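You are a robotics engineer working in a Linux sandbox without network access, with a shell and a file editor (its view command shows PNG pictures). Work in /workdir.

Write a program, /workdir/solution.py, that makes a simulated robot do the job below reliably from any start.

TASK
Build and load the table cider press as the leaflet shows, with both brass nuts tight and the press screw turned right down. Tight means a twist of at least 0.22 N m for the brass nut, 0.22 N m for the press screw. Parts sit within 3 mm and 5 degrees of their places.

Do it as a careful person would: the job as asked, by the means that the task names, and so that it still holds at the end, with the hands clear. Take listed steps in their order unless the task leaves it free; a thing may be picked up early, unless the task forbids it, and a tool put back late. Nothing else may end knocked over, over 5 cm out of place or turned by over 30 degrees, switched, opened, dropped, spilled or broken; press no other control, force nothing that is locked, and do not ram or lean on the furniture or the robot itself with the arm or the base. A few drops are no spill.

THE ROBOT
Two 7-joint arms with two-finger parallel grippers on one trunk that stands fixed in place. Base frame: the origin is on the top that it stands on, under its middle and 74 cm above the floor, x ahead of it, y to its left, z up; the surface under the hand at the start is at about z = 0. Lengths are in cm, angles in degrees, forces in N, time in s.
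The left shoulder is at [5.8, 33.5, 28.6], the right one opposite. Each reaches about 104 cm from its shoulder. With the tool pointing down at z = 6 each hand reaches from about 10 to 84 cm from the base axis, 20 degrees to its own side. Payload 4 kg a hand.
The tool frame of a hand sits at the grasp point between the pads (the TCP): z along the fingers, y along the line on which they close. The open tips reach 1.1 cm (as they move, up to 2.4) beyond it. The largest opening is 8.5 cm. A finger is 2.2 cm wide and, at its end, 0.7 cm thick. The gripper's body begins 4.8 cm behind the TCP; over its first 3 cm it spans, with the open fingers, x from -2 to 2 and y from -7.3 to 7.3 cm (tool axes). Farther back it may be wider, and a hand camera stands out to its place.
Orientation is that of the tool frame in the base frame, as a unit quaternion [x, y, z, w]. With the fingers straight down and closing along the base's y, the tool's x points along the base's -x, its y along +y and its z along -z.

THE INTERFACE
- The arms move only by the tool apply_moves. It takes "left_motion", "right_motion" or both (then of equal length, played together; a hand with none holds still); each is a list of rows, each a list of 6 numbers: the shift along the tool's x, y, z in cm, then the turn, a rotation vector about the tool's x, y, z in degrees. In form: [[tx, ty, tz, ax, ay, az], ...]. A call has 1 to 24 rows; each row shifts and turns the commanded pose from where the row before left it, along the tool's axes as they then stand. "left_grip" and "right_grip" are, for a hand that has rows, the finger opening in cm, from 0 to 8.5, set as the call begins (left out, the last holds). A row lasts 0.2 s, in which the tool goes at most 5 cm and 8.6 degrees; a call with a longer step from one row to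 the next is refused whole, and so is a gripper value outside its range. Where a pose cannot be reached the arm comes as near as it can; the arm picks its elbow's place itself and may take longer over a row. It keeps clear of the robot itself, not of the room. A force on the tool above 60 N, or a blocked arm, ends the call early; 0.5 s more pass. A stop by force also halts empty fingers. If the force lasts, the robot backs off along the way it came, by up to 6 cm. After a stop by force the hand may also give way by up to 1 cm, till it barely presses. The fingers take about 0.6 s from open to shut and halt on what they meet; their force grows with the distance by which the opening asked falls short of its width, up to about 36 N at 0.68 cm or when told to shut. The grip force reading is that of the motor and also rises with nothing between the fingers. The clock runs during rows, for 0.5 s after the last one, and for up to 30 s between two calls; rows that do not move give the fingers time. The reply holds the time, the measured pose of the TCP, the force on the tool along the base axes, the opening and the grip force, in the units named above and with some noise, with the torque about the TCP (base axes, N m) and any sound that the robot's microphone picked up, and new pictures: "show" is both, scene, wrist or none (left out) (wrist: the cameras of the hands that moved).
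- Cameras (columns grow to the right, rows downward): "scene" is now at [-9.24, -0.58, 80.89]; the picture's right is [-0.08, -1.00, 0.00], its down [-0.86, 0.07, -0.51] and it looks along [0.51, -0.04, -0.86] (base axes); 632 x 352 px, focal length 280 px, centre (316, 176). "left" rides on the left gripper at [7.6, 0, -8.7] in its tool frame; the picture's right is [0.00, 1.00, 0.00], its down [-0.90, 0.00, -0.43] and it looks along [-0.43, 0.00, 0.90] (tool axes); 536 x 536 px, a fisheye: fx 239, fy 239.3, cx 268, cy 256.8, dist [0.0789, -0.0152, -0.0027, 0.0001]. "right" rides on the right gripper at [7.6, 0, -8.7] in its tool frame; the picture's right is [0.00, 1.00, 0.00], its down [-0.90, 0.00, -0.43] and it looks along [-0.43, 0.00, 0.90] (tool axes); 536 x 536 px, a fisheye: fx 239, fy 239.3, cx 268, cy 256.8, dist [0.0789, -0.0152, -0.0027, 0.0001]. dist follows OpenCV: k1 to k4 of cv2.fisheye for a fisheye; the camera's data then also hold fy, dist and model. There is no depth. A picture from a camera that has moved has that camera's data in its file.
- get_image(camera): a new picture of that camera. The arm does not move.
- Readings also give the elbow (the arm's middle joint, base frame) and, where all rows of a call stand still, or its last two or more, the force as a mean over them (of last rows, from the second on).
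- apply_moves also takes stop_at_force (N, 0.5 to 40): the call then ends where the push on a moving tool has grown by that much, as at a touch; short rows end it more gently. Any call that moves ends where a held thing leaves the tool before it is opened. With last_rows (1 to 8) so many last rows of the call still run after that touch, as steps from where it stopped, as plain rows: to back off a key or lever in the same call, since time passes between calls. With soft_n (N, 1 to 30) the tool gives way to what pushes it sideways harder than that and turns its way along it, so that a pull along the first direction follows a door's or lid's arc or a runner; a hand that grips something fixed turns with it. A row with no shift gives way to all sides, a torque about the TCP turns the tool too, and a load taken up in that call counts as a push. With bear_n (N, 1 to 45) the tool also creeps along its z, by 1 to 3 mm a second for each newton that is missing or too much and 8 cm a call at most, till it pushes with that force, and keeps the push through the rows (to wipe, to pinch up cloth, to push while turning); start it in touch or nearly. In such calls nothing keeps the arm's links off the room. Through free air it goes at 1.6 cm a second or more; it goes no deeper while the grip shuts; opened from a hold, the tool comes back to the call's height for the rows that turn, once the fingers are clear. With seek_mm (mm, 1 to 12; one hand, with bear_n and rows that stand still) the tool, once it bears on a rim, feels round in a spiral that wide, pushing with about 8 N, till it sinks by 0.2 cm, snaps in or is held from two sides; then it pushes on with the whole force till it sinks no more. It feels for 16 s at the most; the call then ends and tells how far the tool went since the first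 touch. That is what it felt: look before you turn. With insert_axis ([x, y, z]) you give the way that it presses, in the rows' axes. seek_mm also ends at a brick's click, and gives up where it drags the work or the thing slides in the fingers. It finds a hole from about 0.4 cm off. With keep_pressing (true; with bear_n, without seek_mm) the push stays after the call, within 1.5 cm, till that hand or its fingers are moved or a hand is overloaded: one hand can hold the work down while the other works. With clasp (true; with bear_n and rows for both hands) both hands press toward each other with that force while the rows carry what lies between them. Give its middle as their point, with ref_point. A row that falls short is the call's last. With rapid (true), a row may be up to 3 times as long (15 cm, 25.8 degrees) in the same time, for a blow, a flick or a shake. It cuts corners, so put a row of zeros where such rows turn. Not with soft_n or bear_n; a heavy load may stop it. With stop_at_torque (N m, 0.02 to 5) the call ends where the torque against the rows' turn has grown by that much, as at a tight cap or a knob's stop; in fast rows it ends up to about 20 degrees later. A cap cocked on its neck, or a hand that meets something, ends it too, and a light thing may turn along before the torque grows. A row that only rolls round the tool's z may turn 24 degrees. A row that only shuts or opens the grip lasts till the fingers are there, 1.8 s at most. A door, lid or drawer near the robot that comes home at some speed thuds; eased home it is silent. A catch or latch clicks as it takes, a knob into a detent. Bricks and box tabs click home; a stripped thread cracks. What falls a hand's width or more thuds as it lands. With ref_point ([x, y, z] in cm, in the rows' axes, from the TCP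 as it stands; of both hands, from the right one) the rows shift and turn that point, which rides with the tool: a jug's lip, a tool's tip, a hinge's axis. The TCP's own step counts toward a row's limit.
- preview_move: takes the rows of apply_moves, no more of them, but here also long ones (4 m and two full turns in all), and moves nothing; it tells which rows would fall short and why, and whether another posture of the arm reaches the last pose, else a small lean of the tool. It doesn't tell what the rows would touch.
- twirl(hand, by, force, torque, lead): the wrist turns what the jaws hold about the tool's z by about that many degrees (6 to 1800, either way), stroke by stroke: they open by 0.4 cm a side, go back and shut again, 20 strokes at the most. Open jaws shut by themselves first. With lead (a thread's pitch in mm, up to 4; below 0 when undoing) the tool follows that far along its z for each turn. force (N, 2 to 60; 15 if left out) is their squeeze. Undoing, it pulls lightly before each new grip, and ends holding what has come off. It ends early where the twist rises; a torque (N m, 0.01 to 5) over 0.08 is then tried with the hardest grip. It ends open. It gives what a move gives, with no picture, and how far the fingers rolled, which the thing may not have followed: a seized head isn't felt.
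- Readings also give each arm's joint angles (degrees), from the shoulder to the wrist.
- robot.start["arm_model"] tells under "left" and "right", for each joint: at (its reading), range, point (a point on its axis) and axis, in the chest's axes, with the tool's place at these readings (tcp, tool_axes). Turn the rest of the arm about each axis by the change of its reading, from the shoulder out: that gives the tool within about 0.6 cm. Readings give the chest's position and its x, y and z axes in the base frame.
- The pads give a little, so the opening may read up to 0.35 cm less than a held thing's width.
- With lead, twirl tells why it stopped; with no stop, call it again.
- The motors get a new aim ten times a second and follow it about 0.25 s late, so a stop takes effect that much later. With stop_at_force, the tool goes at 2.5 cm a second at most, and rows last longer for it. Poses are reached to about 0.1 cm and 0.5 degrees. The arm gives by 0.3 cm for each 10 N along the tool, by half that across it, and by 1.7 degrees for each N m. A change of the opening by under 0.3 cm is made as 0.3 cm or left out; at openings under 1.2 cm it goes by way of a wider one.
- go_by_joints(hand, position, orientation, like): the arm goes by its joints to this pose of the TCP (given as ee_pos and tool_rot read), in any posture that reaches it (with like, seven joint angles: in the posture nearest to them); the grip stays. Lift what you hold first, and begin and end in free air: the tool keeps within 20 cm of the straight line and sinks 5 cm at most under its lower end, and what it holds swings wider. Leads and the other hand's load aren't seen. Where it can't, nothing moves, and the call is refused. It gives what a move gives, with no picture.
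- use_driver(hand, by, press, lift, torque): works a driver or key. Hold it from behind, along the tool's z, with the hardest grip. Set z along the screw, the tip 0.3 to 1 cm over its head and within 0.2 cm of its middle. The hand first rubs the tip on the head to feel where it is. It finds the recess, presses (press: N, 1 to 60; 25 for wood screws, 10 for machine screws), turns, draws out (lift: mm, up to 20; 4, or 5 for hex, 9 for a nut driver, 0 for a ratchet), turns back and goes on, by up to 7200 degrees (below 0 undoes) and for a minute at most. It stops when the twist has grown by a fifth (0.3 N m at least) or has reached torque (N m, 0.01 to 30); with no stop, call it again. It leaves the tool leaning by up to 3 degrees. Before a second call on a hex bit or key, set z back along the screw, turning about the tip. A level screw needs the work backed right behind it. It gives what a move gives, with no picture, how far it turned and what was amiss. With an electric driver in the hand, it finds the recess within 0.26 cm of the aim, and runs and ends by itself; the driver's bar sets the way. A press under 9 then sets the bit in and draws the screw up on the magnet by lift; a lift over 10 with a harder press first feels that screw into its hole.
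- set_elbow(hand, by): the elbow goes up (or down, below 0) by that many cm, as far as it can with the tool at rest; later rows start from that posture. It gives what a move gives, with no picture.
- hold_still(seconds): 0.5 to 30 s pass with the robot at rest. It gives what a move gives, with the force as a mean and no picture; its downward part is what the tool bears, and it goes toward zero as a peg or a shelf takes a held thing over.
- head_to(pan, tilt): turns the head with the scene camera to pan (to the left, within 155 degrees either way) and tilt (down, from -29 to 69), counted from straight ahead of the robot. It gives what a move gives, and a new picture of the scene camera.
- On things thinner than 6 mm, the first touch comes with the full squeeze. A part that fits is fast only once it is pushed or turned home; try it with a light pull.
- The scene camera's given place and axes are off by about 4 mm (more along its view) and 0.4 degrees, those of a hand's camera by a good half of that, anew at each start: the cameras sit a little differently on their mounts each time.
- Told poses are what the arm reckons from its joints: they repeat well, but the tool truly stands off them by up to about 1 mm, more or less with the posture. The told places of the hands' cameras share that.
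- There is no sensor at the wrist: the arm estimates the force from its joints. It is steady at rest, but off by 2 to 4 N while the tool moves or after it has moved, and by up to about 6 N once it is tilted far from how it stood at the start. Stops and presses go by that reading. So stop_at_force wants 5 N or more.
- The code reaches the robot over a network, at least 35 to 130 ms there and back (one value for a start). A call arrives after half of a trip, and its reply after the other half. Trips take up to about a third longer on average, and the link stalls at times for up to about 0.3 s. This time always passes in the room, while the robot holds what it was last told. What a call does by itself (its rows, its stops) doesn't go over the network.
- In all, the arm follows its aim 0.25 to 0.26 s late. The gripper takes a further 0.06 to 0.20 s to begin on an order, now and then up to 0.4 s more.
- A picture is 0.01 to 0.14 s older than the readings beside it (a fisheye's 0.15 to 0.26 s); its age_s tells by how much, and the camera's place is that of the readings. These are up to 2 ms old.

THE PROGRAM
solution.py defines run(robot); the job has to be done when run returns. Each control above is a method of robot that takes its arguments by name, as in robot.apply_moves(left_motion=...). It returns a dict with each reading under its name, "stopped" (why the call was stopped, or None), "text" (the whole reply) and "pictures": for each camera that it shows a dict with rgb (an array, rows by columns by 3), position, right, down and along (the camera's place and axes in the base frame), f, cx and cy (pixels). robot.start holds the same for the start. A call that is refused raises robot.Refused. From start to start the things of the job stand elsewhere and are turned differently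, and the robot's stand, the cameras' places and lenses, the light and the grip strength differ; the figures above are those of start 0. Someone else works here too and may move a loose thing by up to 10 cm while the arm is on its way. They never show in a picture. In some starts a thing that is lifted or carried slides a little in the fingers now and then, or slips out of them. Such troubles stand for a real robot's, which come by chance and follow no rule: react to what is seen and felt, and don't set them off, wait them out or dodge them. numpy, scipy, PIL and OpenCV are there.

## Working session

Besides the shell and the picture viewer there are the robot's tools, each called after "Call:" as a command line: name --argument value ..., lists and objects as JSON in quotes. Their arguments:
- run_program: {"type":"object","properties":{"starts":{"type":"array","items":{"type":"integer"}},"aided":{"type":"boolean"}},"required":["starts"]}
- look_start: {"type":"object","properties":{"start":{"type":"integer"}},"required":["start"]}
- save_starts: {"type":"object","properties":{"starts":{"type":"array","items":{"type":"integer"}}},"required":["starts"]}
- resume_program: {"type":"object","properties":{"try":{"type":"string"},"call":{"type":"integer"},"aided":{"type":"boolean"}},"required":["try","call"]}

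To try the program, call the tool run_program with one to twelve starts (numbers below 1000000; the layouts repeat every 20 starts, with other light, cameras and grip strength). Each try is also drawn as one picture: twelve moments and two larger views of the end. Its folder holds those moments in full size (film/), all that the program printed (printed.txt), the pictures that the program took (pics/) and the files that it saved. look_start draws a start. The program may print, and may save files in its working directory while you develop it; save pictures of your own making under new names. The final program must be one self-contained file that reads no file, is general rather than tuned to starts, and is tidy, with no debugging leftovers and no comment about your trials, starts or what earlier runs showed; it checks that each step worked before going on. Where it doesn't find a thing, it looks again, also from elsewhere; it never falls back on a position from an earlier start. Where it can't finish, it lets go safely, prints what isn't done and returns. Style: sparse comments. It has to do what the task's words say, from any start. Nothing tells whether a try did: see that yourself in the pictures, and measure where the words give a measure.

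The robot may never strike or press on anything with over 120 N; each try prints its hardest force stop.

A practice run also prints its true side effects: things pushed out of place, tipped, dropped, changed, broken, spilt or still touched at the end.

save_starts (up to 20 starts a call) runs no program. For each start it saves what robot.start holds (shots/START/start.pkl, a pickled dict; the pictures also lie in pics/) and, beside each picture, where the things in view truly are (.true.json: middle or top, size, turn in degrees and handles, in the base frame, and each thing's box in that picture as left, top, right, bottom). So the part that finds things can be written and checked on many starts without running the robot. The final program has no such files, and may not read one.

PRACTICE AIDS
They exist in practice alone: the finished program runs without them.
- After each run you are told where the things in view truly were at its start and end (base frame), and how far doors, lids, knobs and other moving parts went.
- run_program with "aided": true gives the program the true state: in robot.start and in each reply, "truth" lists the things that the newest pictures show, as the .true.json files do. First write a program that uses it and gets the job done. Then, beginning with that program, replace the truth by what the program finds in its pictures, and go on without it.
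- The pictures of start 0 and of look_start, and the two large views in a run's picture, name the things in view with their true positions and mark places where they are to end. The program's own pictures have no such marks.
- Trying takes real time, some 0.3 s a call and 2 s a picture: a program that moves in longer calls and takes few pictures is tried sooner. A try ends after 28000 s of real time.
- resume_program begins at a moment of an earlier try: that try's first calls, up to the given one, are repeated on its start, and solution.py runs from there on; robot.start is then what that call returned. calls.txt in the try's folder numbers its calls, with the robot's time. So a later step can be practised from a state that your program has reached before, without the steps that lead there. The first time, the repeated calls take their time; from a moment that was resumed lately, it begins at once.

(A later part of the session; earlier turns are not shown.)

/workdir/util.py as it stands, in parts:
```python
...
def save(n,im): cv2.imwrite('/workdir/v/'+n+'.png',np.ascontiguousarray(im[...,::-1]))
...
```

Call:
run_program --starts '[129,139,132,133,134,135,136,137,140,141,149,159]' --aided false

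```text
start 129: the program ran to its end; ended at 1722 s after 568 calls; force stops 0; side effects: none; picture: runs/029_start129/film.png
truly, at the start (base frame, cm): slotted foot ring middle [54.4, -34.2, 2.3], turned 46.0 degrees; press stave middle [35.9, -17.8, 6.2], turned 30.0 degrees; press stave middle [25.7, -3.5, 6.2], turned -16.0 degrees; press stave middle [18.1, 27.3, 6.2], turned 58.0 degrees; press stave middle [12.9, 18.7, 6.2], turned -108.0 degrees; press stave middle [34.6, 28.7, 6.2], turned 6.0 degrees; press stave middle [10.3, 2.0, 1.1], turned 45.0 degrees; press stave middle [13.9, 37.8, 0.5], turned -173.0 degrees; press stave middle [25.2, 22.9, 6.2], turned 80.0 degrees; press stave middle [20.7, 12.4, 6.2], turned 94.0 degrees; press stave middle [5.2, 16.4, 6.2], turned -138.0 degrees; top hoop middle [84.6, -32.1, 2.2], turned -112.0 degrees; apple pulp bag middle [71.8, -10.8, 5.2], turned 108.0 degrees; pressing plate middle [67.1, -44.5, 3.2], turned 134.0 degrees; cross beam middle [54.8, 3.9, 2.2], turned 135.0 degrees; washer middle [25.1, 33.6, 2.2], turned 135.0 degrees
truly, at the end (base frame, cm): slotted foot ring middle [42.8, -8.1, 4.7], turned 135.0 degrees; press stave middle [37.0, -11.0, 8.6], turned 27.0 degrees; press stave middle [47.5, -12.8, 8.6], turned -45.0 degrees; press stave middle [45.9, -2.2, 8.6], turned 63.0 degrees; press stave middle [39.8, -13.9, 8.6], turned -117.0 degrees; press stave middle [49.4, -9.1, 8.6], turned -9.0 degrees; press stave middle [41.8, -1.5, 8.6], turned -81.0 degrees; press stave middle [43.8, -14.6, 8.6], turned -81.0 degrees; press stave middle [48.8, -5.1, 8.6], turned 27.0 degrees; press stave middle [38.2, -3.3, 8.6], turned -45.0 degrees; press stave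 middle [36.3, -7.0, 8.6], turned 171.0 degrees; top hoop middle [42.8, -8.1, 13.0], turned 25.0 degrees; apple pulp bag middle [42.7, -8.2, 8.1], turned 122.0 degrees; pressing plate middle [42.7, -8.3, 12.1], turned 179.0 degrees; cross beam middle [42.8, -8.1, 17.8], turned 135.0 degrees; washer middle [50.5, -15.9, 19.0], turned 75.0 degrees
Trying again: no way to take the stave where it was
Trying again: the stave is hard to get at
Trying again: no way to take the stave where it was
Trying again: no way to take the stave where it was
Trying again: the press screw is not in its place

start 139: the program ran to its end; ended at 1788 s after 878 calls; force stops 0; side effects: none; picture: runs/029_start139/film.png
truly, at the start (base frame, cm): slotted foot ring middle [64.4, -20.5, 2.3], turned 135.0 degrees; press stave middle [13.5, 7.3, 0.5], turned 50.0 degrees; press stave middle [27.2, -5.4, 0.5], turned 3.0 degrees; press stave middle [22.8, 24.3, 6.2], turned 74.0 degrees; press stave middle [17.4, 19.1, 6.2], turned 24.0 degrees; press stave middle [31.6, 27.4, 6.2], turned -124.0 degrees; press stave middle [29.5, 17.3, 6.2], turned -165.0 degrees; press stave middle [29.1, 8.4, 6.2], turned -148.0 degrees; press stave middle [27.1, 31.1, 6.2], turned 172.0 degrees; press stave middle [19.3, 29.2, 6.2], turned -74.0 degrees; press stave middle [34.2, 35.2, 6.2], turned 136.0 degrees; top hoop middle [91.8, -24.6, 2.2], turned -11.0 degrees; apple pulp bag middle [75.5, -6.2, 5.2], turned 135.0 degrees; pressing plate middle [72.7, -35.8, 3.2], turned -35.0 degrees; cross beam middle [55.4, 20.5, 2.2], turned 121.0 degrees; washer middle [32.2, 40.7, 2.2], turned 135.0 degrees
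truly, at the end (base frame, cm): slotted foot ring middle [50.1, -0.9, 4.7], turned 172.0 degrees; press stave middle [51.2, -7.4, 8.6], turned -79.0 degrees; press stave middle [50.8, -0.7, 4.6], turned 56.0 degrees; press stave middle [55.9, 2.2, 8.6], turned 28.0 degrees; press stave middle [43.5, 0.1, 8.6], turned -8.0 degrees; press stave middle [44.3, -4.0, 8.6], turned -152.0 degrees; press stave middle [54.8, -5.5, 8.6], turned 137.0 degrees; press stave middle [45.3, 3.6, 8.6], turned 136.0 degrees; press stave middle [56.6, -1.8, 8.6], turned 172.0 degrees; press stave middle [52.9, 5.0, 8.6], turned -116.0 degrees; press stave middle [47.2, -6.9, 8.6], turned 64.0 degrees; top hoop middle [91.8, -24.6, 2.2], turned -11.0 degrees; apple pulp bag middle [75.5, -6.2, 5.2], turned 135.0 degrees; pressing plate middle [72.7, -35.7, 3.2], turned -35.0 degrees; cross beam middle [55.4, 20.5, 2.2], turned 121.0 degrees; washer middle [32.2, 40.7, 2.2], turned 135.0 degrees
Trying again: the stave is not in its place
Trying again: the stave slipped out
Trying again: the stave is not where it was
Trying again: the jaws miss the stave
Trying again: no way to take the stave where it was
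Trying again: no way to take the stave where it was
Trying again: no way to take the stave where it was
Trying again: the stave is not where it was
Trying again: no way to take the stave where it was
Trying again: no way to take the stave where it was
Trying again: no way to take the stave where it was
Trying again: no way to take the stave where it was
Trying again: no way to take the stave where it was
Trying again: no way to take the stave where it was
Trying again: no way to take the stave where it was
Trying again: no way to take the stave where it was
Stopping: no way to take the stave where it was
Not done: stave, 9 of 10 in place
Not done: top hoop, 0 of 1 in place
Not done: pulp bag, 0 of 1 in place
Not done: pressing plate, 0 of 1 in place
Not done: beam, 0 of 1 in place
Not done: washer, 0 of 2 in place
Not done: brass nut, 0 of 2 in place
Not done: press screw, 0 of 1 in place

start 132: the program ran to its end; ended at 1580 s after 513 calls; force stops 0; side effects: none; picture: runs/029_start132/film.png
truly, at the start (base frame, cm): slotted foot ring middle [59.5, -23.7, 2.3], turned -135.0 degrees; press stave middle [29.6, 13.6, 6.2], turned -120.0 degrees; press stave middle [12.8, 5.9, 6.2], turned -164.0 degrees; press stave middle [23.3, 16.3, 6.2], turned -135.0 degrees; press stave middle [18.5, 13.6, 6.2], turned -119.0 degrees; press stave middle [23.8, 22.0, 6.2], turned -6.0 degrees; press stave middle [26.9, 5.6, 6.2], turned 102.0 degrees; press stave middle [6.2, 12.5, 6.2], turned 46.0 degrees; press stave middle [11.2, 24.0, 6.2], turned -168.0 degrees; press stave middle [15.3, 7.8, 6.2], turned -147.0 degrees; press stave middle [31.3, 30.1, 6.2], turned -91.0 degrees; top hoop middle [85.8, -30.1, 2.2], turned -151.0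 degrees; apple pulp bag middle [72.1, -13.6, 5.2], turned 121.0 degrees; pressing plate middle [72.0, -44.1, 3.2], turned 20.0 degrees; cross beam middle [54.8, 3.9, 2.2], turned 135.0 degrees; washer middle [25.1, 33.6, 2.2], turned 135.0 degrees
truly, at the end (base frame, cm): slotted foot ring middle [42.9, -8.1, 4.7], turned -117.0 degrees; press stave middle [48.7, -5.1, 8.6], turned -153.0 degrees; press stave middle [36.3, -6.9, 8.6], turned 171.0 degrees; press stave middle [38.2, -3.3, 8.6], turned 135.0 degrees; press stave middle [36.9, -11.0, 8.6], turned -153.0 degrees; press stave middle [47.4, -12.8, 8.6], turned -45.0 degrees; press stave middle [39.8, -13.9, 8.6], turned 63.0 degrees; press stave middle [41.9, -1.6, 8.6], turned 98.0 degrees; press stave middle [43.9, -14.6, 8.6], turned 98.0 degrees; top hoop middle [42.8, -8.2, 13.0], turned -15.0 degrees; apple pulp bag middle [42.8, -8.2, 8.1], turned 105.0 degrees; pressing plate middle [42.7, -8.1, 12.1], turned 64.0 degrees; cross beam middle [42.7, -8.1, 17.8], turned 135.0 degrees; washer middle [50.6, -16.0, 19.0], turned 74.0 degrees; washer middle [35.0, -0.3, 19.0], turned 104.0 degrees; brass nut middle [35.0, -0.3, 20.1], turned 86.0 degrees

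start 133: the program ran to its end; ended at 1569 s after 518 calls; force stops 0; side effects: none; picture: runs/029_start133/film.png
truly, at the start (base frame, cm): slotted foot ring middle [57.3, -27.6, 2.3], turned 135.0 degrees; press stave middle [49.8, 16.2, 6.2], turned 54.0 degrees; press stave middle [13.4, 7.3, 6.2], turned 162.0 degrees; press stave middle [23.3, 16.3, 6.2], turned -135.0 degrees; press stave middle [15.5, 18.7, 6.2], turned -177.0 degrees; press stave middle [26.5, 27.8, 6.2], turned -44.0 degrees; press stave middle [28.3, 4.5, 6.2], turned 165.0 degrees; press stave middle [37.9, 27.7, 6.2], turned 1.0 degrees; press stave middle [22.5, 24.3, 6.2], turned 143.0 degrees; press stave middle [18.7, 14.9, 6.2], turned 136.0 degrees; press stave middle [10.0, 21.4, 6.2], turned 16.0 degrees; top hoop middle [79.2, -26.1, 2.2], turned 135.0 degrees; apple pulp bag middle [68.5, -13.3, 5.2], turned 135.0 degrees; pressing plate middle [69.2, -44.2, 3.2], turned -144.0 degrees; cross beam middle [54.8, 3.9, 2.2], turned 135.0 degrees; washer middle [25.1, 33.6, 2.2], turned 135.0 degrees
truly, at the end (base frame, cm): slotted foot ring middle [42.8, -8.2, 4.7], turned 170.0 degrees; press stave middle [48.8, -5.3, 8.6], turned 26.0 degrees; press stave middle [43.8, -14.8, 8.6], turned 98.0 degrees; press stave middle [38.2, -3.5, 8.6], turned 134.0 degrees; press stave middle [49.3, -9.4, 8.6], turned 170.0 degrees; press stave middle [39.7, -14.1, 8.6], turned -118.0 degrees; press stave middle [47.4, -13.0, 8.6], turned 134.0 degrees; press stave middle [36.4, -7.1, 8.6], turned -10.0 degrees; press stave middle [45.9, -2.4, 8.6], turned 62.0 degrees; press stave middle [41.9, -1.7, 8.6], turned 98.0 degrees; press stave middle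 [36.9, -11.2, 8.6], turned 26.0 degrees; top hoop middle [42.8, -8.2, 13.0], turned 146.0 degrees; apple pulp bag middle [42.7, -8.2, 8.1], turned 165.0 degrees; pressing plate middle [42.7, -8.3, 12.1], turned -99.0 degrees; cross beam middle [42.8, -8.3, 17.8], turned 135.0 degrees; washer middle [50.4, -16.0, 19.0], turned 75.0 degrees
Trying again: the stave slipped out

start 134: the program ran to its end; ended at 1605 s after 523 calls; force stops 0; side effects: none; picture: runs/029_start134/film.png
truly, at the start (base frame, cm): slotted foot ring middle [57.3, -27.6, 2.3], turned 135.0 degrees; press stave middle [4.6, 14.6, 6.2], turned 4.0 degrees; press stave middle [39.2, 11.5, 6.2], turned -128.0 degrees; press stave middle [22.3, 22.4, 6.2], turned 111.0 degrees; press stave middle [19.9, 15.4, 6.2], turned 37.0 degrees; press stave middle [13.7, 9.9, 6.2], turned 32.0 degrees; press stave middle [33.7, 14.5, 6.2], turned -25.0 degrees; press stave middle [15.1, 2.8, 6.2], turned 121.0 degrees; press stave middle [18.4, 25.1, 6.2], turned 39.0 degrees; press stave middle [26.6, 19.7, 6.2], turned -146.0 degrees; press stave middle [12.9, 18.8, 6.2], turned 23.0 degrees; top hoop middle [83.7, -28.8, 2.2], turned 129.0 degrees; apple pulp bag middle [68.5, -13.3, 5.2], turned 135.0 degrees; pressing plate middle [67.9, -43.7, 3.2], turned 119.0 degrees; cross beam middle [54.8, 3.9, 2.2], turned 135.0 degrees; washer middle [25.1, 33.6, 2.2], turned 135.0 degrees
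truly, at the end (base frame, cm): slotted foot ring middle [42.7, -8.0, 4.7], turned 171.0 degrees; press stave middle [41.6, -1.6, 8.6], turned -81.0 degrees; press stave middle [43.9, -14.6, 8.6], turned -80.0 degrees; press stave middle [39.8, -14.0, 8.6], turned 64.0 degrees; press stave middle [36.3, -7.0, 8.6], turned -8.0 degrees; press stave middle [47.5, -12.7, 8.6], turned -45.0 degrees; press stave middle [38.0, -3.5, 8.6], turned -45.0 degrees; press stave middle [36.9, -11.1, 8.6], turned 27.0 degrees; press stave middle [48.6, -5.0, 8.6], turned -152.0 degrees; top hoop middle [42.9, -8.1, 13.0], turned 173.0 degrees; apple pulp bag middle [42.7, -8.2, 8.1], turned 135.0 degrees; pressing plate middle [42.7, -8.4, 12.1], turned 162.0 degrees; cross beam middle [42.8, -8.2, 17.8], turned 135.0 degrees; washer middle [35.1, -0.4, 19.0], turned 102.0 degrees; washer middle [50.5, -16.0, 19.0], turned 96.0 degrees; brass nut middle [50.5, -15.9, 20.1], turned 18.0 degrees

start 135: the program ran to its end; ended at 1602 s after 529 calls; force stops 0; side effects: none; picture: runs/029_start135/film.png
truly, at the start (base frame, cm): slotted foot ring middle [57.3, -27.6, 2.3], turned 135.0 degrees; press stave middle [22.4, 12.1, 6.2], turned 70.0 degrees; press stave middle [28.3, 19.5, 6.2], turned 97.0 degrees; press stave middle [10.7, 11.9, 6.2], turned -136.0 degrees; press stave middle [7.1, 14.3, 6.2], turned 49.0 degrees; press stave middle [23.3, 21.5, 6.2], turned 134.0 degrees; press stave middle [22.6, -2.7, 6.2], turned -7.0 degrees; press stave middle [24.1, 7.2, 6.2], turned -166.0 degrees; press stave middle [26.6, 26.7, 6.2], turned 42.0 degrees; press stave middle [13.3, 7.9, 6.2], turned 62.0 degrees; press stave middle [9.8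, 17.1, 6.2], turned -135.0 degrees; top hoop middle [79.2, -26.1, 2.2], turned 135.0 degrees; apple pulp bag middle [68.5, -13.3, 5.2], turned 135.0 degrees; pressing plate middle [67.0, -41.8, 3.2], turned -143.0 degrees; cross beam middle [54.8, 3.9, 2.2], turned 135.0 degrees; washer middle [25.1, 33.6, 2.2], turned 135.0 degrees
truly, at the end (base frame, cm): slotted foot ring middle [42.8, -8.1, 4.7], turned 171.0 degrees; press stave middle [48.7, -5.1, 8.6], turned 27.0 degrees; press stave middle [38.2, -3.4, 8.6], turned -45.0 degrees; press stave middle [36.3, -7.0, 8.6], turned 171.0 degrees; press stave middle [39.9, -14.0, 8.6], turned -117.0 degrees; press stave middle [41.8, -1.6, 8.6], turned 99.0 degrees; press stave middle [47.5, -12.7, 8.6], turned -45.0 degrees; press stave middle [49.3, -9.1, 8.6], turned 171.0 degrees; press stave middle [36.9, -11.0, 8.6], turned 27.0 degrees; press stave middle [45.8, -2.2, 8.6], turned 63.0 degrees; press stave middle [43.9, -14.6, 8.6], turned 99.0 degrees; top hoop middle [42.7, -8.2, 13.0], turned -89.0 degrees; apple pulp bag middle [42.8, -8.2, 8.1], turned 152.0 degrees; pressing plate middle [42.8, -8.2, 12.1], turned -98.0 degrees; cross beam middle [42.8, -8.1, 17.8], turned 135.0 degrees; washer middle [35.0, -0.3, 19.0], turned 94.0 degrees
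Trying again: the fingers do not get down to the top hoop
Trying again: the pulp bag slipped out

start 136: the program ran to its end; ended at 1687 s after 572 calls; force stops 0; side effects: none; picture: runs/029_start136/film.png
truly, at the start (base frame, cm): slotted foot ring middle [57.3, -27.6, 2.3], turned 135.0 degrees; press stave middle [33.3, 14.7, 6.2], turned -148.0 degrees; press stave middle [31.0, 5.2, 6.2], turned -131.0 degrees; press stave middle [23.7, 23.1, 6.2], turned -53.0 degrees; press stave middle [12.2, 19.6, 6.2], turned -164.0 degrees; press stave middle [16.1, 23.5, 6.2], turned -135.0 degrees; press stave middle [7.6, 12.1, 6.2], turned -59.0 degrees; press stave middle [21.9, -2.1, 6.2], turned -17.0 degrees; press stave middle [20.6, 13.7, 6.2], turned -99.0 degrees; press stave middle [13.4, 13.5, 6.2], turned -135.0 degrees; press stave middle [16.4, 17.1, 6.2], turned -81.0 degrees; top hoop middle [79.2, -26.1, 2.2], turned 135.0 degrees; apple pulp bag middle [68.5, -13.3, 5.2], turned 135.0 degrees; pressing plate middle [67.0, -45.6, 3.2], turned 141.0 degrees; cross beam middle [54.8, 3.9, 2.2], turned 135.0 degrees; washer middle [25.1, 33.6, 2.2], turned 135.0 degrees
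truly, at the end (base frame, cm): slotted foot ring middle [42.7, -8.2, 4.7], turned 171.0 degrees; press stave middle [36.9, -11.3, 8.6], turned -153.0 degrees; press stave middle [48.6, -5.2, 8.6], turned -153.0 degrees; press stave middle [41.7, -1.7, 8.6], turned -81.0 degrees; press stave middle [43.8, -14.7, 8.6], turned 100.0 degrees; press stave middle [36.3, -7.3, 8.6], turned 171.0 degrees; press stave middle [39.8, -14.2, 8.6], turned 63.0 degrees; press stave middle [47.5, -12.9, 8.6], turned -45.0 degrees; press stave middle [38.1, -3.6, 8.6], turned 136.0 degrees; press stave middle [49.3, -9.3, 8.6], turned 171.0 degrees; press stave middle [45.8, -2.3, 8.6], turned -117.0 degrees; top hoop middle [42.7, -8.2, 13.0], turned 150.0 degrees; apple pulp bag middle [42.8, -8.2, 8.1], turned 151.0 degrees; pressing plate middle [42.8, -8.1, 12.1], turned -173.0 degrees; cross beam middle [42.7, -8.2, 17.8], turned 135.0 degrees; washer middle [50.5, -15.9, 19.0], turned 98.0 degrees
Trying again: the stave slipped out
Trying again: the jaws miss the top hoop
Trying again: the pressing plate slipped out
Trying again: the brass nut slipped out

start 137: the program ran to its end; ended at 744 s after 375 calls; force stops 0; side effects: none; picture: runs/029_start137/film.png
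truly, at the start (base frame, cm): slotted foot ring middle [56.7, -29.7, 2.3], turned -114.0 degrees; press stave middle [36.3, 29.0, 6.2], turned -40.0 degrees; press stave middle [35.8, 8.2, 6.2], turned -46.0 degrees; press stave middle [14.8, 16.0, 6.2], turned -114.0 degrees; press stave middle [11.4, 23.5, 6.2], turned 144.0 degrees; press stave middle [13.7, 8.2, 6.2], turned -12.0 degrees; press stave middle [41.3, 22.8, 6.2], turned -89.0 degrees; press stave middle [25.6, 10.2, 6.2], turned -97.0 degrees; press stave middle [17.0, 9.9, 6.2], turned -135.0 degrees; press stave middle [9.5, 12.2, 6.2], turned -105.0 degrees; press stave middle [30.2, 33.0, 6.2], turned -145.0 degrees; top hoop middle [86.7, -27.9, 2.0], turned 44.0 degrees; apple pulp bag middle [68.5, -13.3, 5.2], turned 135.0 degrees; pressing plate middle [72.2, -45.0, 3.2], turned 158.0 degrees; cross beam middle [54.8, 3.9, 2.2], turned 135.0 degrees; washer middle [25.1, 33.6, 2.2], turned 135.0 degrees
truly, at the end (base frame, cm): slotted foot ring middle [45.3, -7.7, 4.7], turned -73.0 degrees; press stave middle [47.2, -14.0, 8.6], turned -73.0 degrees; press stave middle [50.6, -11.6, 8.6], turned -37.0 degrees; press stave middle [58.3, -33.3, 1.7], turned -171.0 degrees; press stave middle [47.4, -1.5, 8.6], turned 71.0 degrees; press stave middle [43.3, -1.4, 8.6], turned -73.0 degrees; press stave middle [43.2, -13.9, 8.6], turned -109.0 degrees; press stave middle [40.0, -3.7, 8.6], turned 143.0 degrees; press stave middle [50.7, -3.9, 8.6], turned -145.0 degrees; press stave middle [39.8, -11.5, 8.6], turned -145.0 degrees; press stave middle [38.6, -7.6, 8.6], turned 179.0 degrees; top hoop middle [86.7, -27.9, 2.0], turned 44.0 degrees; apple pulp bag middle [68.5, -13.3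, 5.2], turned 135.0 degrees; pressing plate middle [72.2, -45.0, 3.2], turned 158.0 degrees; cross beam middle [54.8, 3.9, 2.2], turned 135.0 degrees; washer middle [25.1, 33.6, 2.2], turned 135.0 degrees
Trying again: the stave slipped out
Trying again: the stave slipped out
Trying again: the press is not where it was
Trying again: the stave has shifted in the fingers
Trying again: no room to set the stave down
Trying again: no room to set the stave down
Trying again: no room to set the stave down
Trying again: no room to set the stave down
Trying again: no room to set the stave down
Trying again: no room to set the stave down
Trying again: no room to set the stave down
Trying again: no room to set the stave down
Trying again: no room to set the stave down
Trying again: no room to set the stave down
Trying again: no room to set the stave down
Trying again: no room to set the stave down
Trying again: no room to set the stave down
Trying again: no room to set the stave down
Trying again: no room to set the stave down
Trying again: no room to set the stave down
Trying again: no room to set the stave down
Trying again: no room to set the stave down
Trying again: no room to set the stave down
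Trying again: no room to set the stave down
Stopping: no room to set the stave down
Trying again: no room to set the stave down
Trying again: no room to set the stave down
Trying again: no room to set the stave down
Trying again: no room to set the stave down
Trying again: no room to set the stave down
Trying again: no room to set the stave down
Trying again: no room to set the stave down
Trying again: no room to set the stave down
Trying again: no room to set the stave down
Trying again: no room to set the stave down
Trying again: no room to set the stave down
Trying again: no room to set the stave down
Trying again: no room to set the stave down
Trying again: no room to set the stave down
Trying again: no room to set the stave down
Trying again: no room to set the stave down
Trying again: no room to set the stave down
Trying again: no room to set the stave down
Trying again: no room to set the stave down
Trying again: no room to set the stave down
Trying again: no room to set the stave down
Trying again: no room to set the stave down
Trying again: no room to set the stave down
Trying again: no room to set the stave down
Not done: stave, 9 of 10 in place
Not done: top hoop, 0 of 1 in place
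Not done: pulp bag, 0 of 1 in place
Not done: pressing plate, 0 of 1 in place
Not done: beam, 0 of 1 in place
Not done: washer, 0 of 2 in place
Not done: brass nut, 0 of 2 in place
Not done: press screw, 0 of 1 in place

start 140: the program ran to its end; ended at 1550 s after 510 calls; force stops 0; side effects: none; picture: runs/029_start140/film.png
truly, at the start (base frame, cm): slotted foot ring middle [57.3, -27.6, 2.3], turned 135.0 degrees; press stave middle [20.4, 33.6, 6.2], turned -55.0 degrees; press stave middle [8.8, 23.4, 6.2], turned 12.0 degrees; press stave middle [23.3, 16.3, 6.2], turned -135.0 degrees; press stave middle [13.1, 19.7, 6.2], turned 0.0 degrees; press stave middle [18.7, 15.3, 6.2], turned -129.0 degrees; press stave middle [42.3, 23.6, 6.2], turned -75.0 degrees; press stave middle [28.7, 35.9, 6.2], turned 158.0 degrees; press stave middle [23.9, 22.1, 6.2], turned -118.0 degrees; press stave middle [20.7, 12.4, 6.2], turned 124.0 degrees; press stave middle [12.4, 9.8, 6.2], turned -86.0 degrees; top hoop middle [82.3, -27.8, 2.2], turned -129.0 degrees; apple pulp bag middle [68.5, -13.3, 5.2], turned 135.0 degrees; pressing plate middle [68.0, -43.7, 3.2], turned 86.0 degrees; cross beam middle [54.8, 3.9, 2.2], turned 135.0 degrees; washer middle [25.1, 33.6, 2.2], turned 135.0 degrees
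truly, at the end (base frame, cm): slotted foot ring middle [42.7, -8.1, 4.7], turned 172.0 degrees; press stave middle [39.8, -14.0, 8.6], turned -116.0 degrees; press stave middle [36.2, -7.1, 8.6], turned -8.0 degrees; press stave middle [38.0, -3.5, 8.6], turned 136.0 degrees; press stave middle [49.3, -9.0, 8.6], turned 171.0 degrees; press stave middle [48.5, -5.0, 8.6], turned -152.0 degrees; press stave middle [41.6, -1.6, 8.6], turned -80.0 degrees; press stave middle [43.9, -14.6, 8.6], turned 100.0 degrees; press stave middle [36.9, -11.2, 8.6], turned -152.0 degrees; press stave middle [47.5, -12.7, 8.6], turned 136.0 degrees; press stave middle [45.6, -2.1, 8.6], turned -116.0 degrees; top hoop middle [42.8, -8.1, 13.0], turned -98.0 degrees; apple pulp bag middle [42.7, -8.2, 8.1], turned 165.0 degrees; pressing plate middle [42.7, -8.2, 12.1], turned 131.0 degrees; cross beam middle [42.7, -8.2, 17.8], turned 135.0 degrees; washer middle [50.5, -15.9, 19.0], turned 74.0 degrees

start 141: the program ran to its end; ended at 1606 s after 536 calls; force stops 0; side effects: none; picture: runs/029_start141/film.png
truly, at the start (base frame, cm): slotted foot ring middle [62.5, -27.3, 2.3], turned -46.0 degrees; press stave middle [43.8, 28.6, 6.2], turned 37.0 degrees; press stave middle [39.7, 40.5, 6.2], turned -54.0 degrees; press stave middle [26.7, 18.6, 6.2], turned -26.0 degrees; press stave middle [26.8, 26.9, 6.2], turned -135.0 degrees; press stave middle [32.7, 29.6, 6.2], turned 129.0 degrees; press stave middle [39.3, 18.9, 6.2], turned -58.0 degrees; press stave middle [48.2, 29.1, 6.2], turned -73.0 degrees; press stave middle [19.3, 29.2, 6.2], turned -110.0 degrees; press stave middle [21.7, 23.6, 6.2], turned -25.0 degrees; press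 stave middle [25.8, 24.8, 6.2], turned 44.0 degrees; top hoop middle [89.3, -17.5, 2.2], turned -134.0 degrees; apple pulp bag middle [76.9, -4.7, 5.2], turned 32.0 degrees; pressing plate middle [77.2, -36.1, 3.2], turned -27.0 degrees; cross beam middle [61.9, 11.0, 2.2], turned 135.0 degrees; washer middle [32.2, 40.7, 2.2], turned 135.0 degrees
truly, at the end (base frame, cm): slotted foot ring middle [49.8, -1.0, 4.7], turned -9.0 degrees; press stave middle [43.2, 0.0, 8.6], turned -9.0 degrees; press stave middle [56.3, -2.0, 8.6], turned -9.0 degrees; press stave middle [54.5, -5.7, 8.6], turned -45.0 degrees; press stave middle [55.7, 2.0, 8.6], turned -153.0 degrees; press stave middle [50.8, -7.5, 8.6], turned 99.0 degrees; press stave middle [45.2, 3.7, 8.6], turned 135.0 degrees; press stave middle [46.8, -6.9, 8.6], turned -117.0 degrees; press stave middle [52.8, 4.9, 8.6], turned -117.0 degrees; press stave middle [48.8, 5.5, 8.6], turned -81.0 degrees; press stave middle [43.9, -4.0, 8.6], turned 27.0 degrees; top hoop middle [49.8, -0.9, 13.0], turned -164.0 degrees; apple pulp bag middle [50.0, -0.9, 8.1], turned 47.0 degrees; pressing plate middle [49.8, -0.9, 12.1], turned 18.0 degrees; cross beam middle [49.8, -1.1, 17.8], turned 135.0 degrees; washer middle [42.0, 6.7, 19.0], turned 75.0 degrees

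start 149: the program ran to its end; ended at 1715 s after 566 calls; force stops 0; side effects: none; picture: runs/029_start149/film.png
truly, at the start (base frame, cm): slotted foot ring middle [54.4, -34.1, 2.3], turned 47.0 degrees; press stave middle [35.9, -17.8, 6.2], turned 30.0 degrees; press stave middle [25.7, -3.5, 6.2], turned -16.0 degrees; press stave middle [18.1, 27.3, 6.2], turned 58.0 degrees; press stave middle [12.9, 18.7, 6.2], turned -108.0 degrees; press stave middle [34.6, 28.7, 6.2], turned 6.0 degrees; press stave middle [10.3, 2.0, 1.1], turned 45.0 degrees; press stave middle [13.9, 37.8, 0.5], turned -173.0 degrees; press stave middle [25.2, 22.9, 6.2], turned 80.0 degrees; press stave middle [20.7, 12.4, 6.2], turned 95.0 degrees; press stave middle [5.2, 16.4, 6.2], turned -138.0 degrees; top hoop middle [84.6, -32.1, 2.2], turned -112.0 degrees; apple pulp bag middle [71.8, -10.8, 5.2], turned 108.0 degrees; pressing plate middle [67.1, -44.5, 3.2], turned 134.0 degrees; cross beam middle [54.8, 3.9, 2.2], turned 135.0 degrees; washer middle [25.1, 33.6, 2.2], turned 135.0 degrees
truly, at the end (base frame, cm): slotted foot ring middle [42.7, -8.2, 4.7], turned 135.0 degrees; press stave middle [38.0, -3.6, 8.6], turned -45.0 degrees; press stave middle [47.4, -12.9, 8.6], turned -45.0 degrees; press stave middle [36.8, -11.2, 8.6], turned 27.0 degrees; press stave middle [39.7, -14.1, 8.6], turned -117.0 degrees; press stave middle [41.6, -1.7, 8.6], turned -81.0 degrees; press stave middle [43.7, -14.8, 8.6], turned -81.0 degrees; press stave middle [48.6, -5.2, 8.6], turned 27.0 degrees; press stave middle [36.1, -7.2, 8.6], turned 171.0 degrees; top hoop middle [42.8, -8.2, 13.0], turned -81.0 degrees; apple pulp bag middle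 [42.7, -8.3, 8.1], turned 119.0 degrees; pressing plate middle [42.8, -8.2, 12.1], turned 179.0 degrees; cross beam middle [42.8, -8.3, 17.8], turned 135.0 degrees; washer middle [50.5, -16.0, 19.0], turned 82.0 degrees; washer middle [35.0, -0.4, 19.0], turned 114.0 degrees; brass nut middle [35.0, -0.4, 20.1], turned 43.0 degrees
Trying again: no way to take the stave where it was
Trying again: no way to take the stave where it was
Trying again: the stave has shifted in the fingers
Trying again: the press screw slipped out

start 159: the program ran to its end; ended at 1694 s after 570 calls; force stops 0; side effects: none; picture: runs/029_start159/film.png
truly, at the start (base frame, cm): slotted foot ring middle [64.4, -20.5, 2.3], turned 135.0 degrees; press stave middle [13.5, 7.3, 0.5], turned 50.0 degrees; press stave middle [27.2, -5.4, 0.5], turned 3.0 degrees; press stave middle [22.8, 24.3, 6.2], turned 74.0 degrees; press stave middle [17.4, 19.1, 6.2], turned 24.0 degrees; press stave middle [31.6, 27.4, 6.2], turned -124.0 degrees; press stave middle [29.5, 17.3, 6.2], turned -165.0 degrees; press stave middle [29.1, 8.4, 6.2], turned -148.0 degrees; press stave middle [27.1, 31.1, 6.2], turned 172.0 degrees; press stave middle [19.3, 29.2, 6.2], turned -74.0 degrees; press stave middle [34.2, 35.2, 6.2], turned 136.0 degrees; top hoop middle [91.8, -24.6, 2.2], turned -11.0 degrees; apple pulp bag middle [75.5, -6.2, 5.2], turned 135.0 degrees; pressing plate middle [72.7, -35.8, 3.2], turned -35.0 degrees; cross beam middle [55.4, 20.5, 2.2], turned 121.0 degrees; washer middle [32.2, 40.7, 2.2], turned 135.0 degrees
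truly, at the end (base frame, cm): slotted foot ring middle [49.8, -1.0, 4.7], turned 172.0 degrees; press stave middle [50.9, -7.5, 8.6], turned 100.0 degrees; press stave middle [52.8, 4.9, 8.6], turned 64.0 degrees; press stave middle [55.6, 2.1, 8.6], turned 28.0 degrees; press stave middle [56.3, -2.0, 8.6], turned -8.0 degrees; press stave middle [45.1, 3.6, 8.6], turned 136.0 degrees; press stave middle [54.5, -5.6, 8.6], turned 136.0 degrees; press stave middle [43.9, -4.1, 8.6], turned -153.0 degrees; press stave middle [43.2, -0.1, 8.6], turned 171.0 degrees; press stave middle [46.8, -6.9, 8.6], turned -117.0 degrees; press stave middle [48.7, 5.5, 8.6], turned 99.0 degrees; top hoop middle [49.9, -1.0, 13.0], turned 34.0 degrees; apple pulp bag middle [49.8, -1.0, 8.1], turned 150.0 degrees; pressing plate middle [49.8, -1.0, 12.1], turned 10.0 degrees; cross beam middle [49.8, -1.0, 17.8], turned 134.0 degrees; washer middle [42.1, 6.7, 19.0], turned 77.0 degrees
Trying again: a press screw has moved
Trying again: the jaws miss the stave
```

```bash
cd /workdir; python3 - <<'E'
from PIL import Image, ImageDraw
import glob,json,os
import numpy as np
ks=(129,132,133,134,135,136,140,141,149,159,137,139)
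M=Image.new('RGB',(480*4,480*3))
for i,k in enumerate(ks):
    fs=sorted([f for f in glob.glob(f'/workdir/runs/029_start{k}/pics/*.png') if 'scene' not in f],key=lambda f:int(os.path.basename(f).split('_')[0]))
    im=Image.open(fs[-1]).convert('RGB').resize((480,480)); ImageDraw.Draw(im).text((5,5),str(k),fill='white'); M.paste(im,(i%4*480,i//4*480))
M.save('/workdir/v/wr029.png')
M=Image.new('RGB',(480*4,300*3))
for i,k in enumerate(ks):
    im=Image.open(sorted(glob.glob(f'/workdir/runs/029_start{k}/film/*.png'))[-1]).convert('RGB').resize((480,300)); ImageDraw.Draw(im).text((5,2),str(k),fill='white'); M.paste(im,(i%4*480,i//4*300))
M.save('/workdir/v/ends029.png')
E
ls runs/029_start137; tail -25 runs/029_start137/calls.txt; ls runs/029_start137/pics | sort -n | tail -24
```

```text
calls.txt
film
film.png
pics
printed.txt
solution.py
351 674.8 s apply_moves
352 676.4 s apply_moves
353 677.3 s apply_moves
354 679.4 s apply_moves
355 680.3 s apply_moves
356 683.5 s apply_moves
357 685.5 s apply_moves
358 686.5 s apply_moves
359 706.9 s apply_moves
360 707.9 s apply_moves
361 710.4 s apply_moves
362 711.3 s apply_moves
363 713.5 s apply_moves
364 715.1 s apply_moves
365 716.2 s apply_moves
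366 717.8 s apply_moves
367 724.2 s apply_moves
368 727.3 s apply_moves
369 730.0 s set_elbow
370 730.9 s apply_moves
371 737.6 s apply_moves
372 739.5 s apply_moves
373 741.3 s apply_moves
374 742.4 s apply_moves
375 744.2 s apply_moves
383_right.json
383_right.png
385_right.json
385_right.png
388_right.json
388_right.png
391_right.json
391_right.png
393_right.json
393_right.png
395_right.json
395_right.png
397_right.json
397_right.png
399_right.json
399_right.png
402_left.json
402_left.png
405_left.json
405_left.png
407_left.json
407_left.png
415_left.json
415_left.png
```

View /workdir/v/wr029.png

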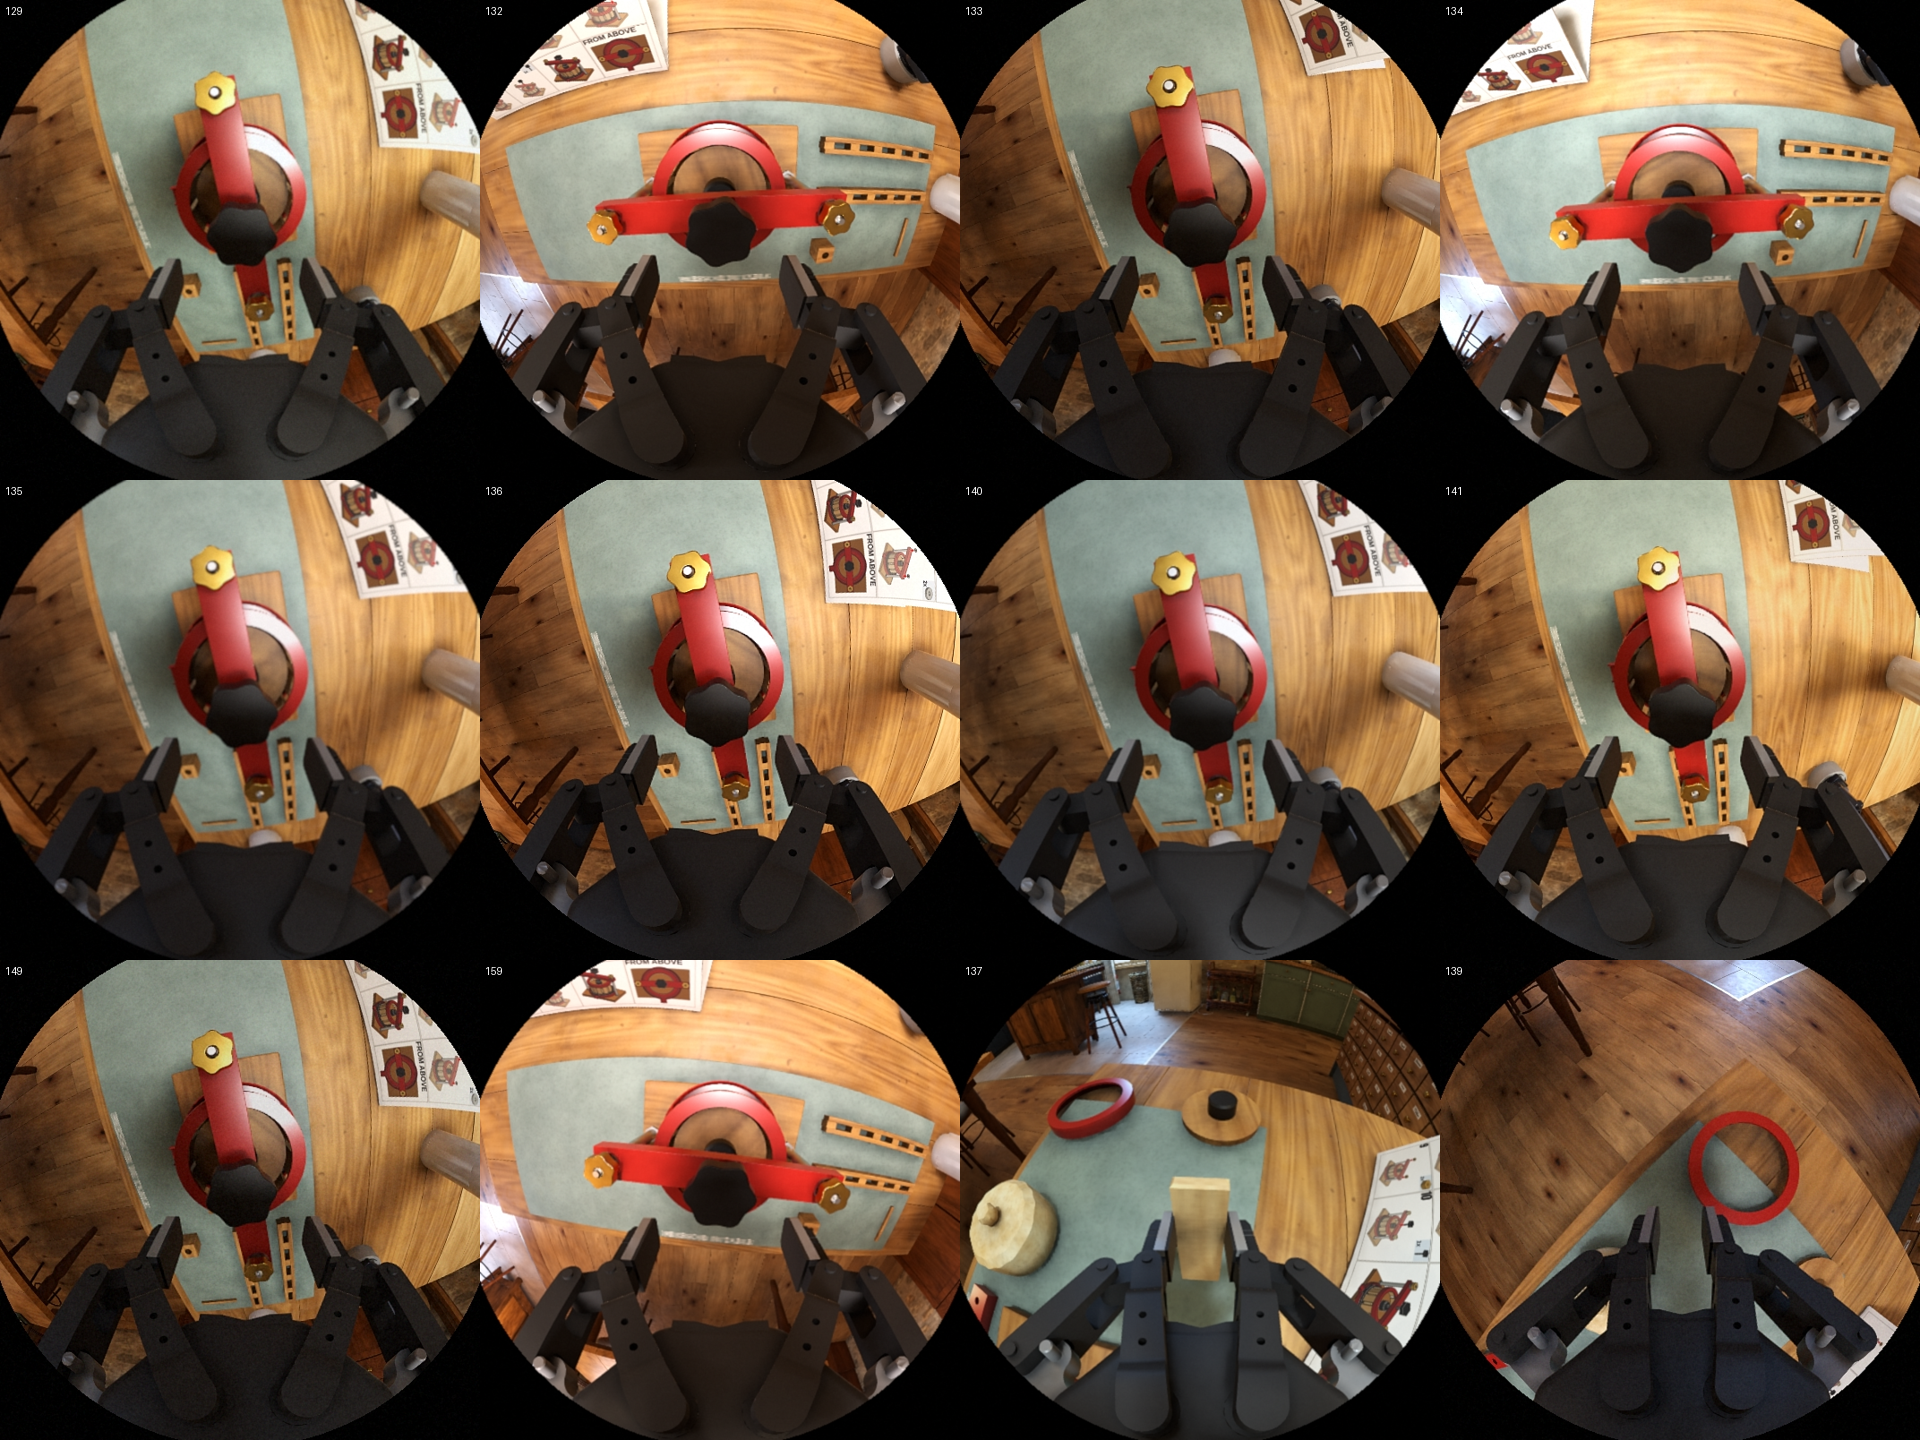

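View /workdir/v/ends029.png

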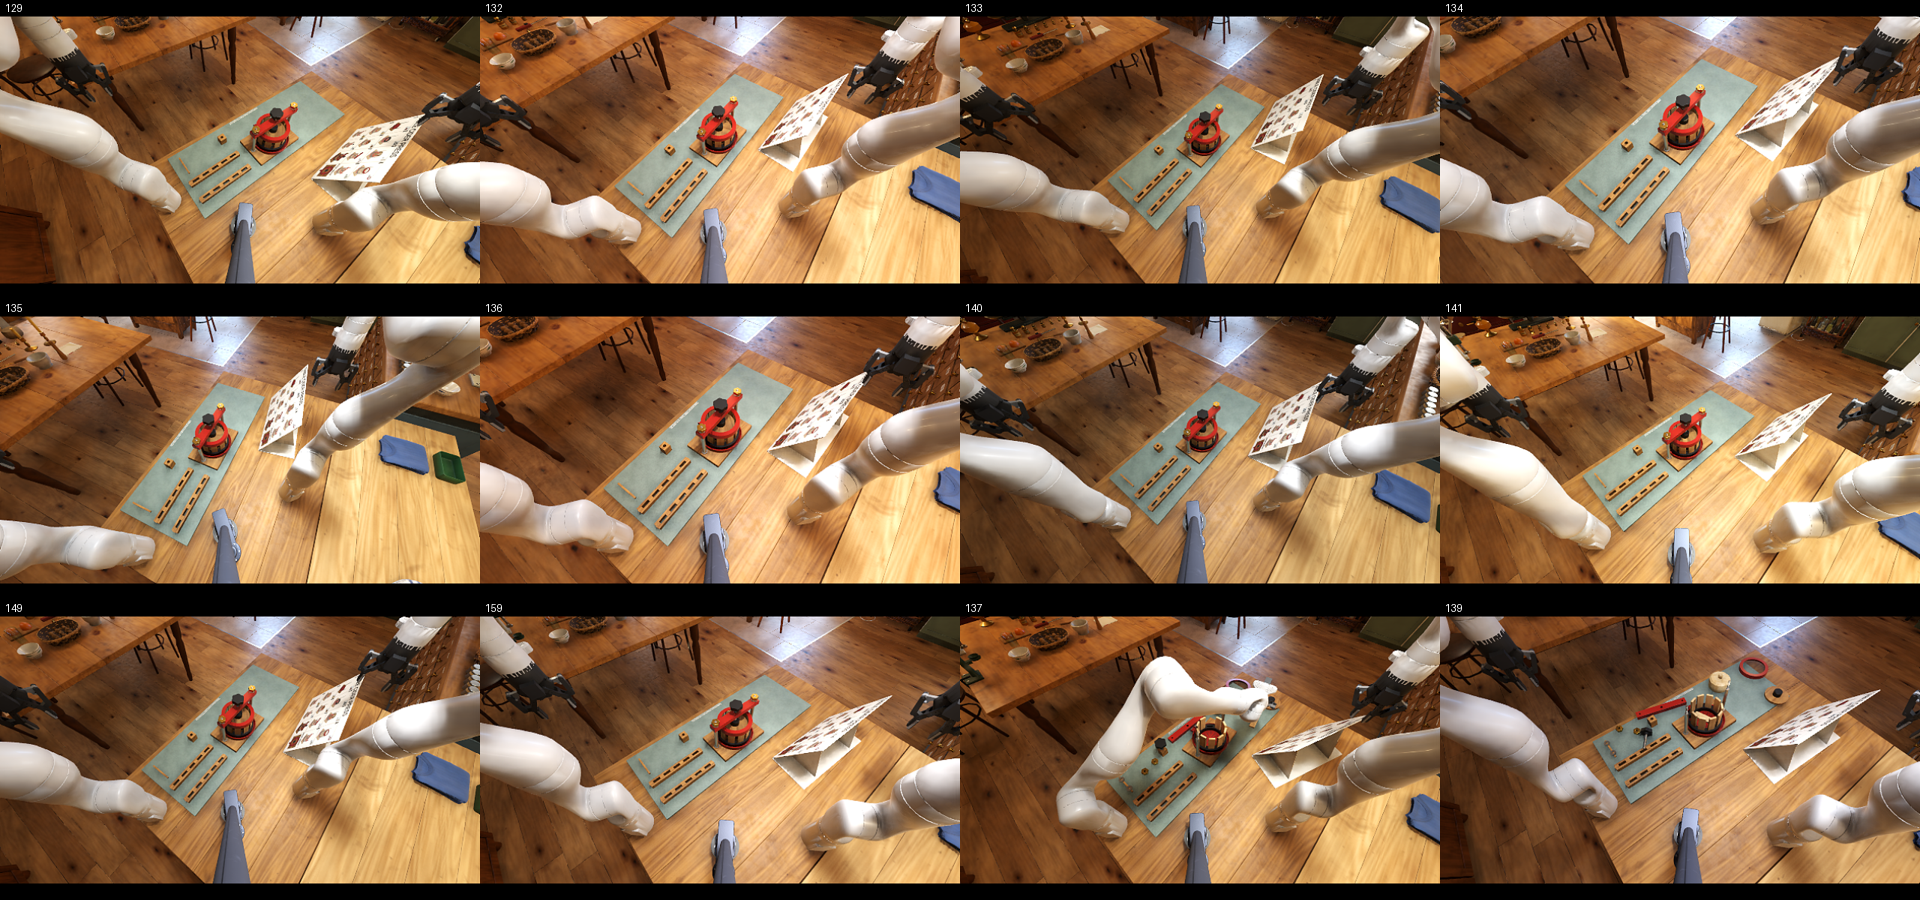

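View /workdir/runs/029_start137/film.png

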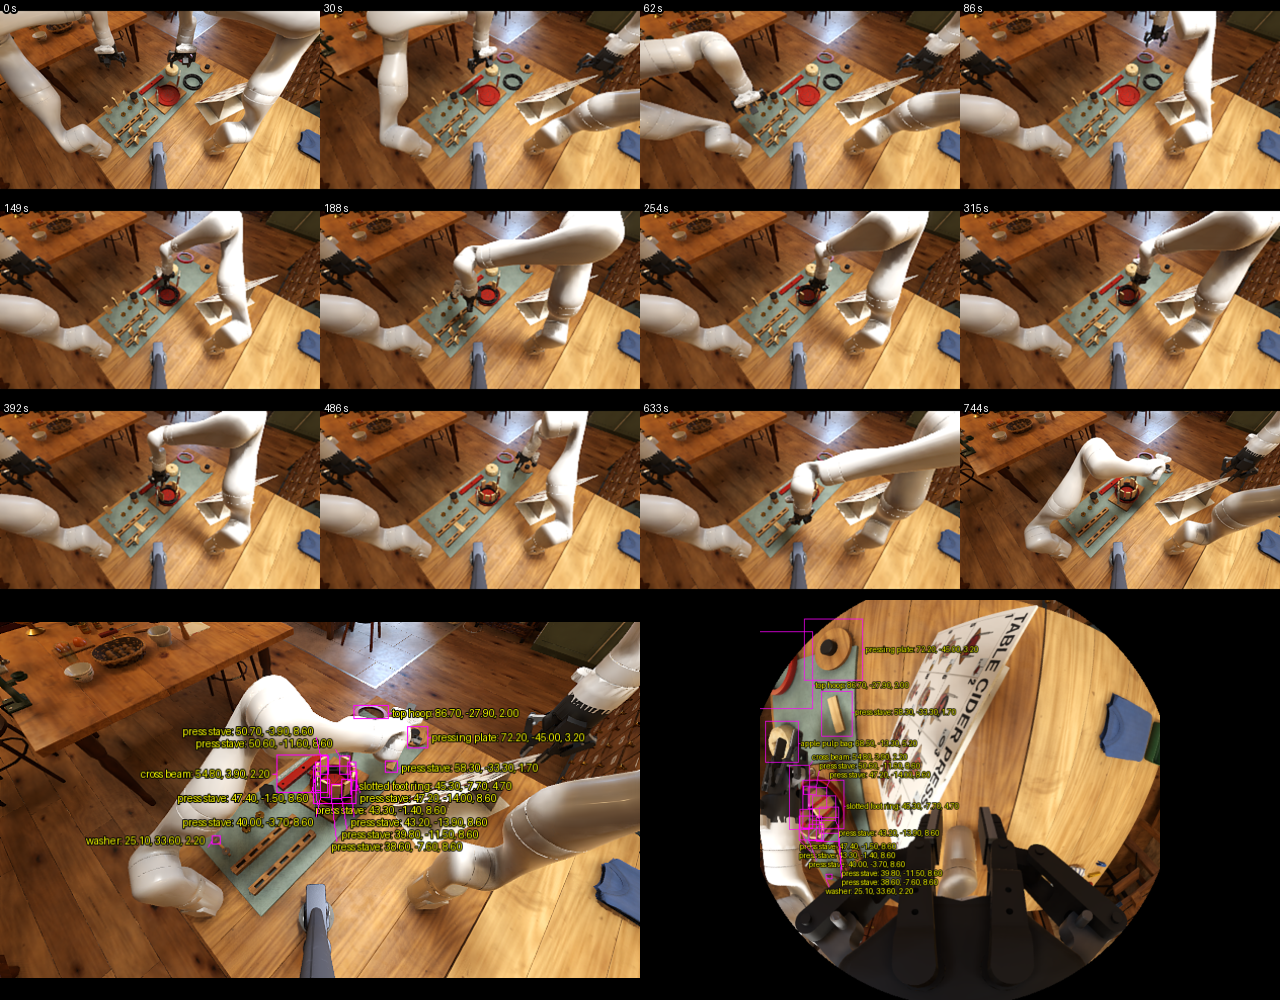

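```bash
cd /workdir; cmp solution.py runs/029_start159/solution.py && echo same; grep -c "dev only" solution.py; grep -n "open(\|pickle\|truth" solution.py | head; grep -l "Not done" runs/029_*/printed.txt
```

```text
same
0
runs/029_start137/printed.txt
runs/029_start139/printed.txt
```

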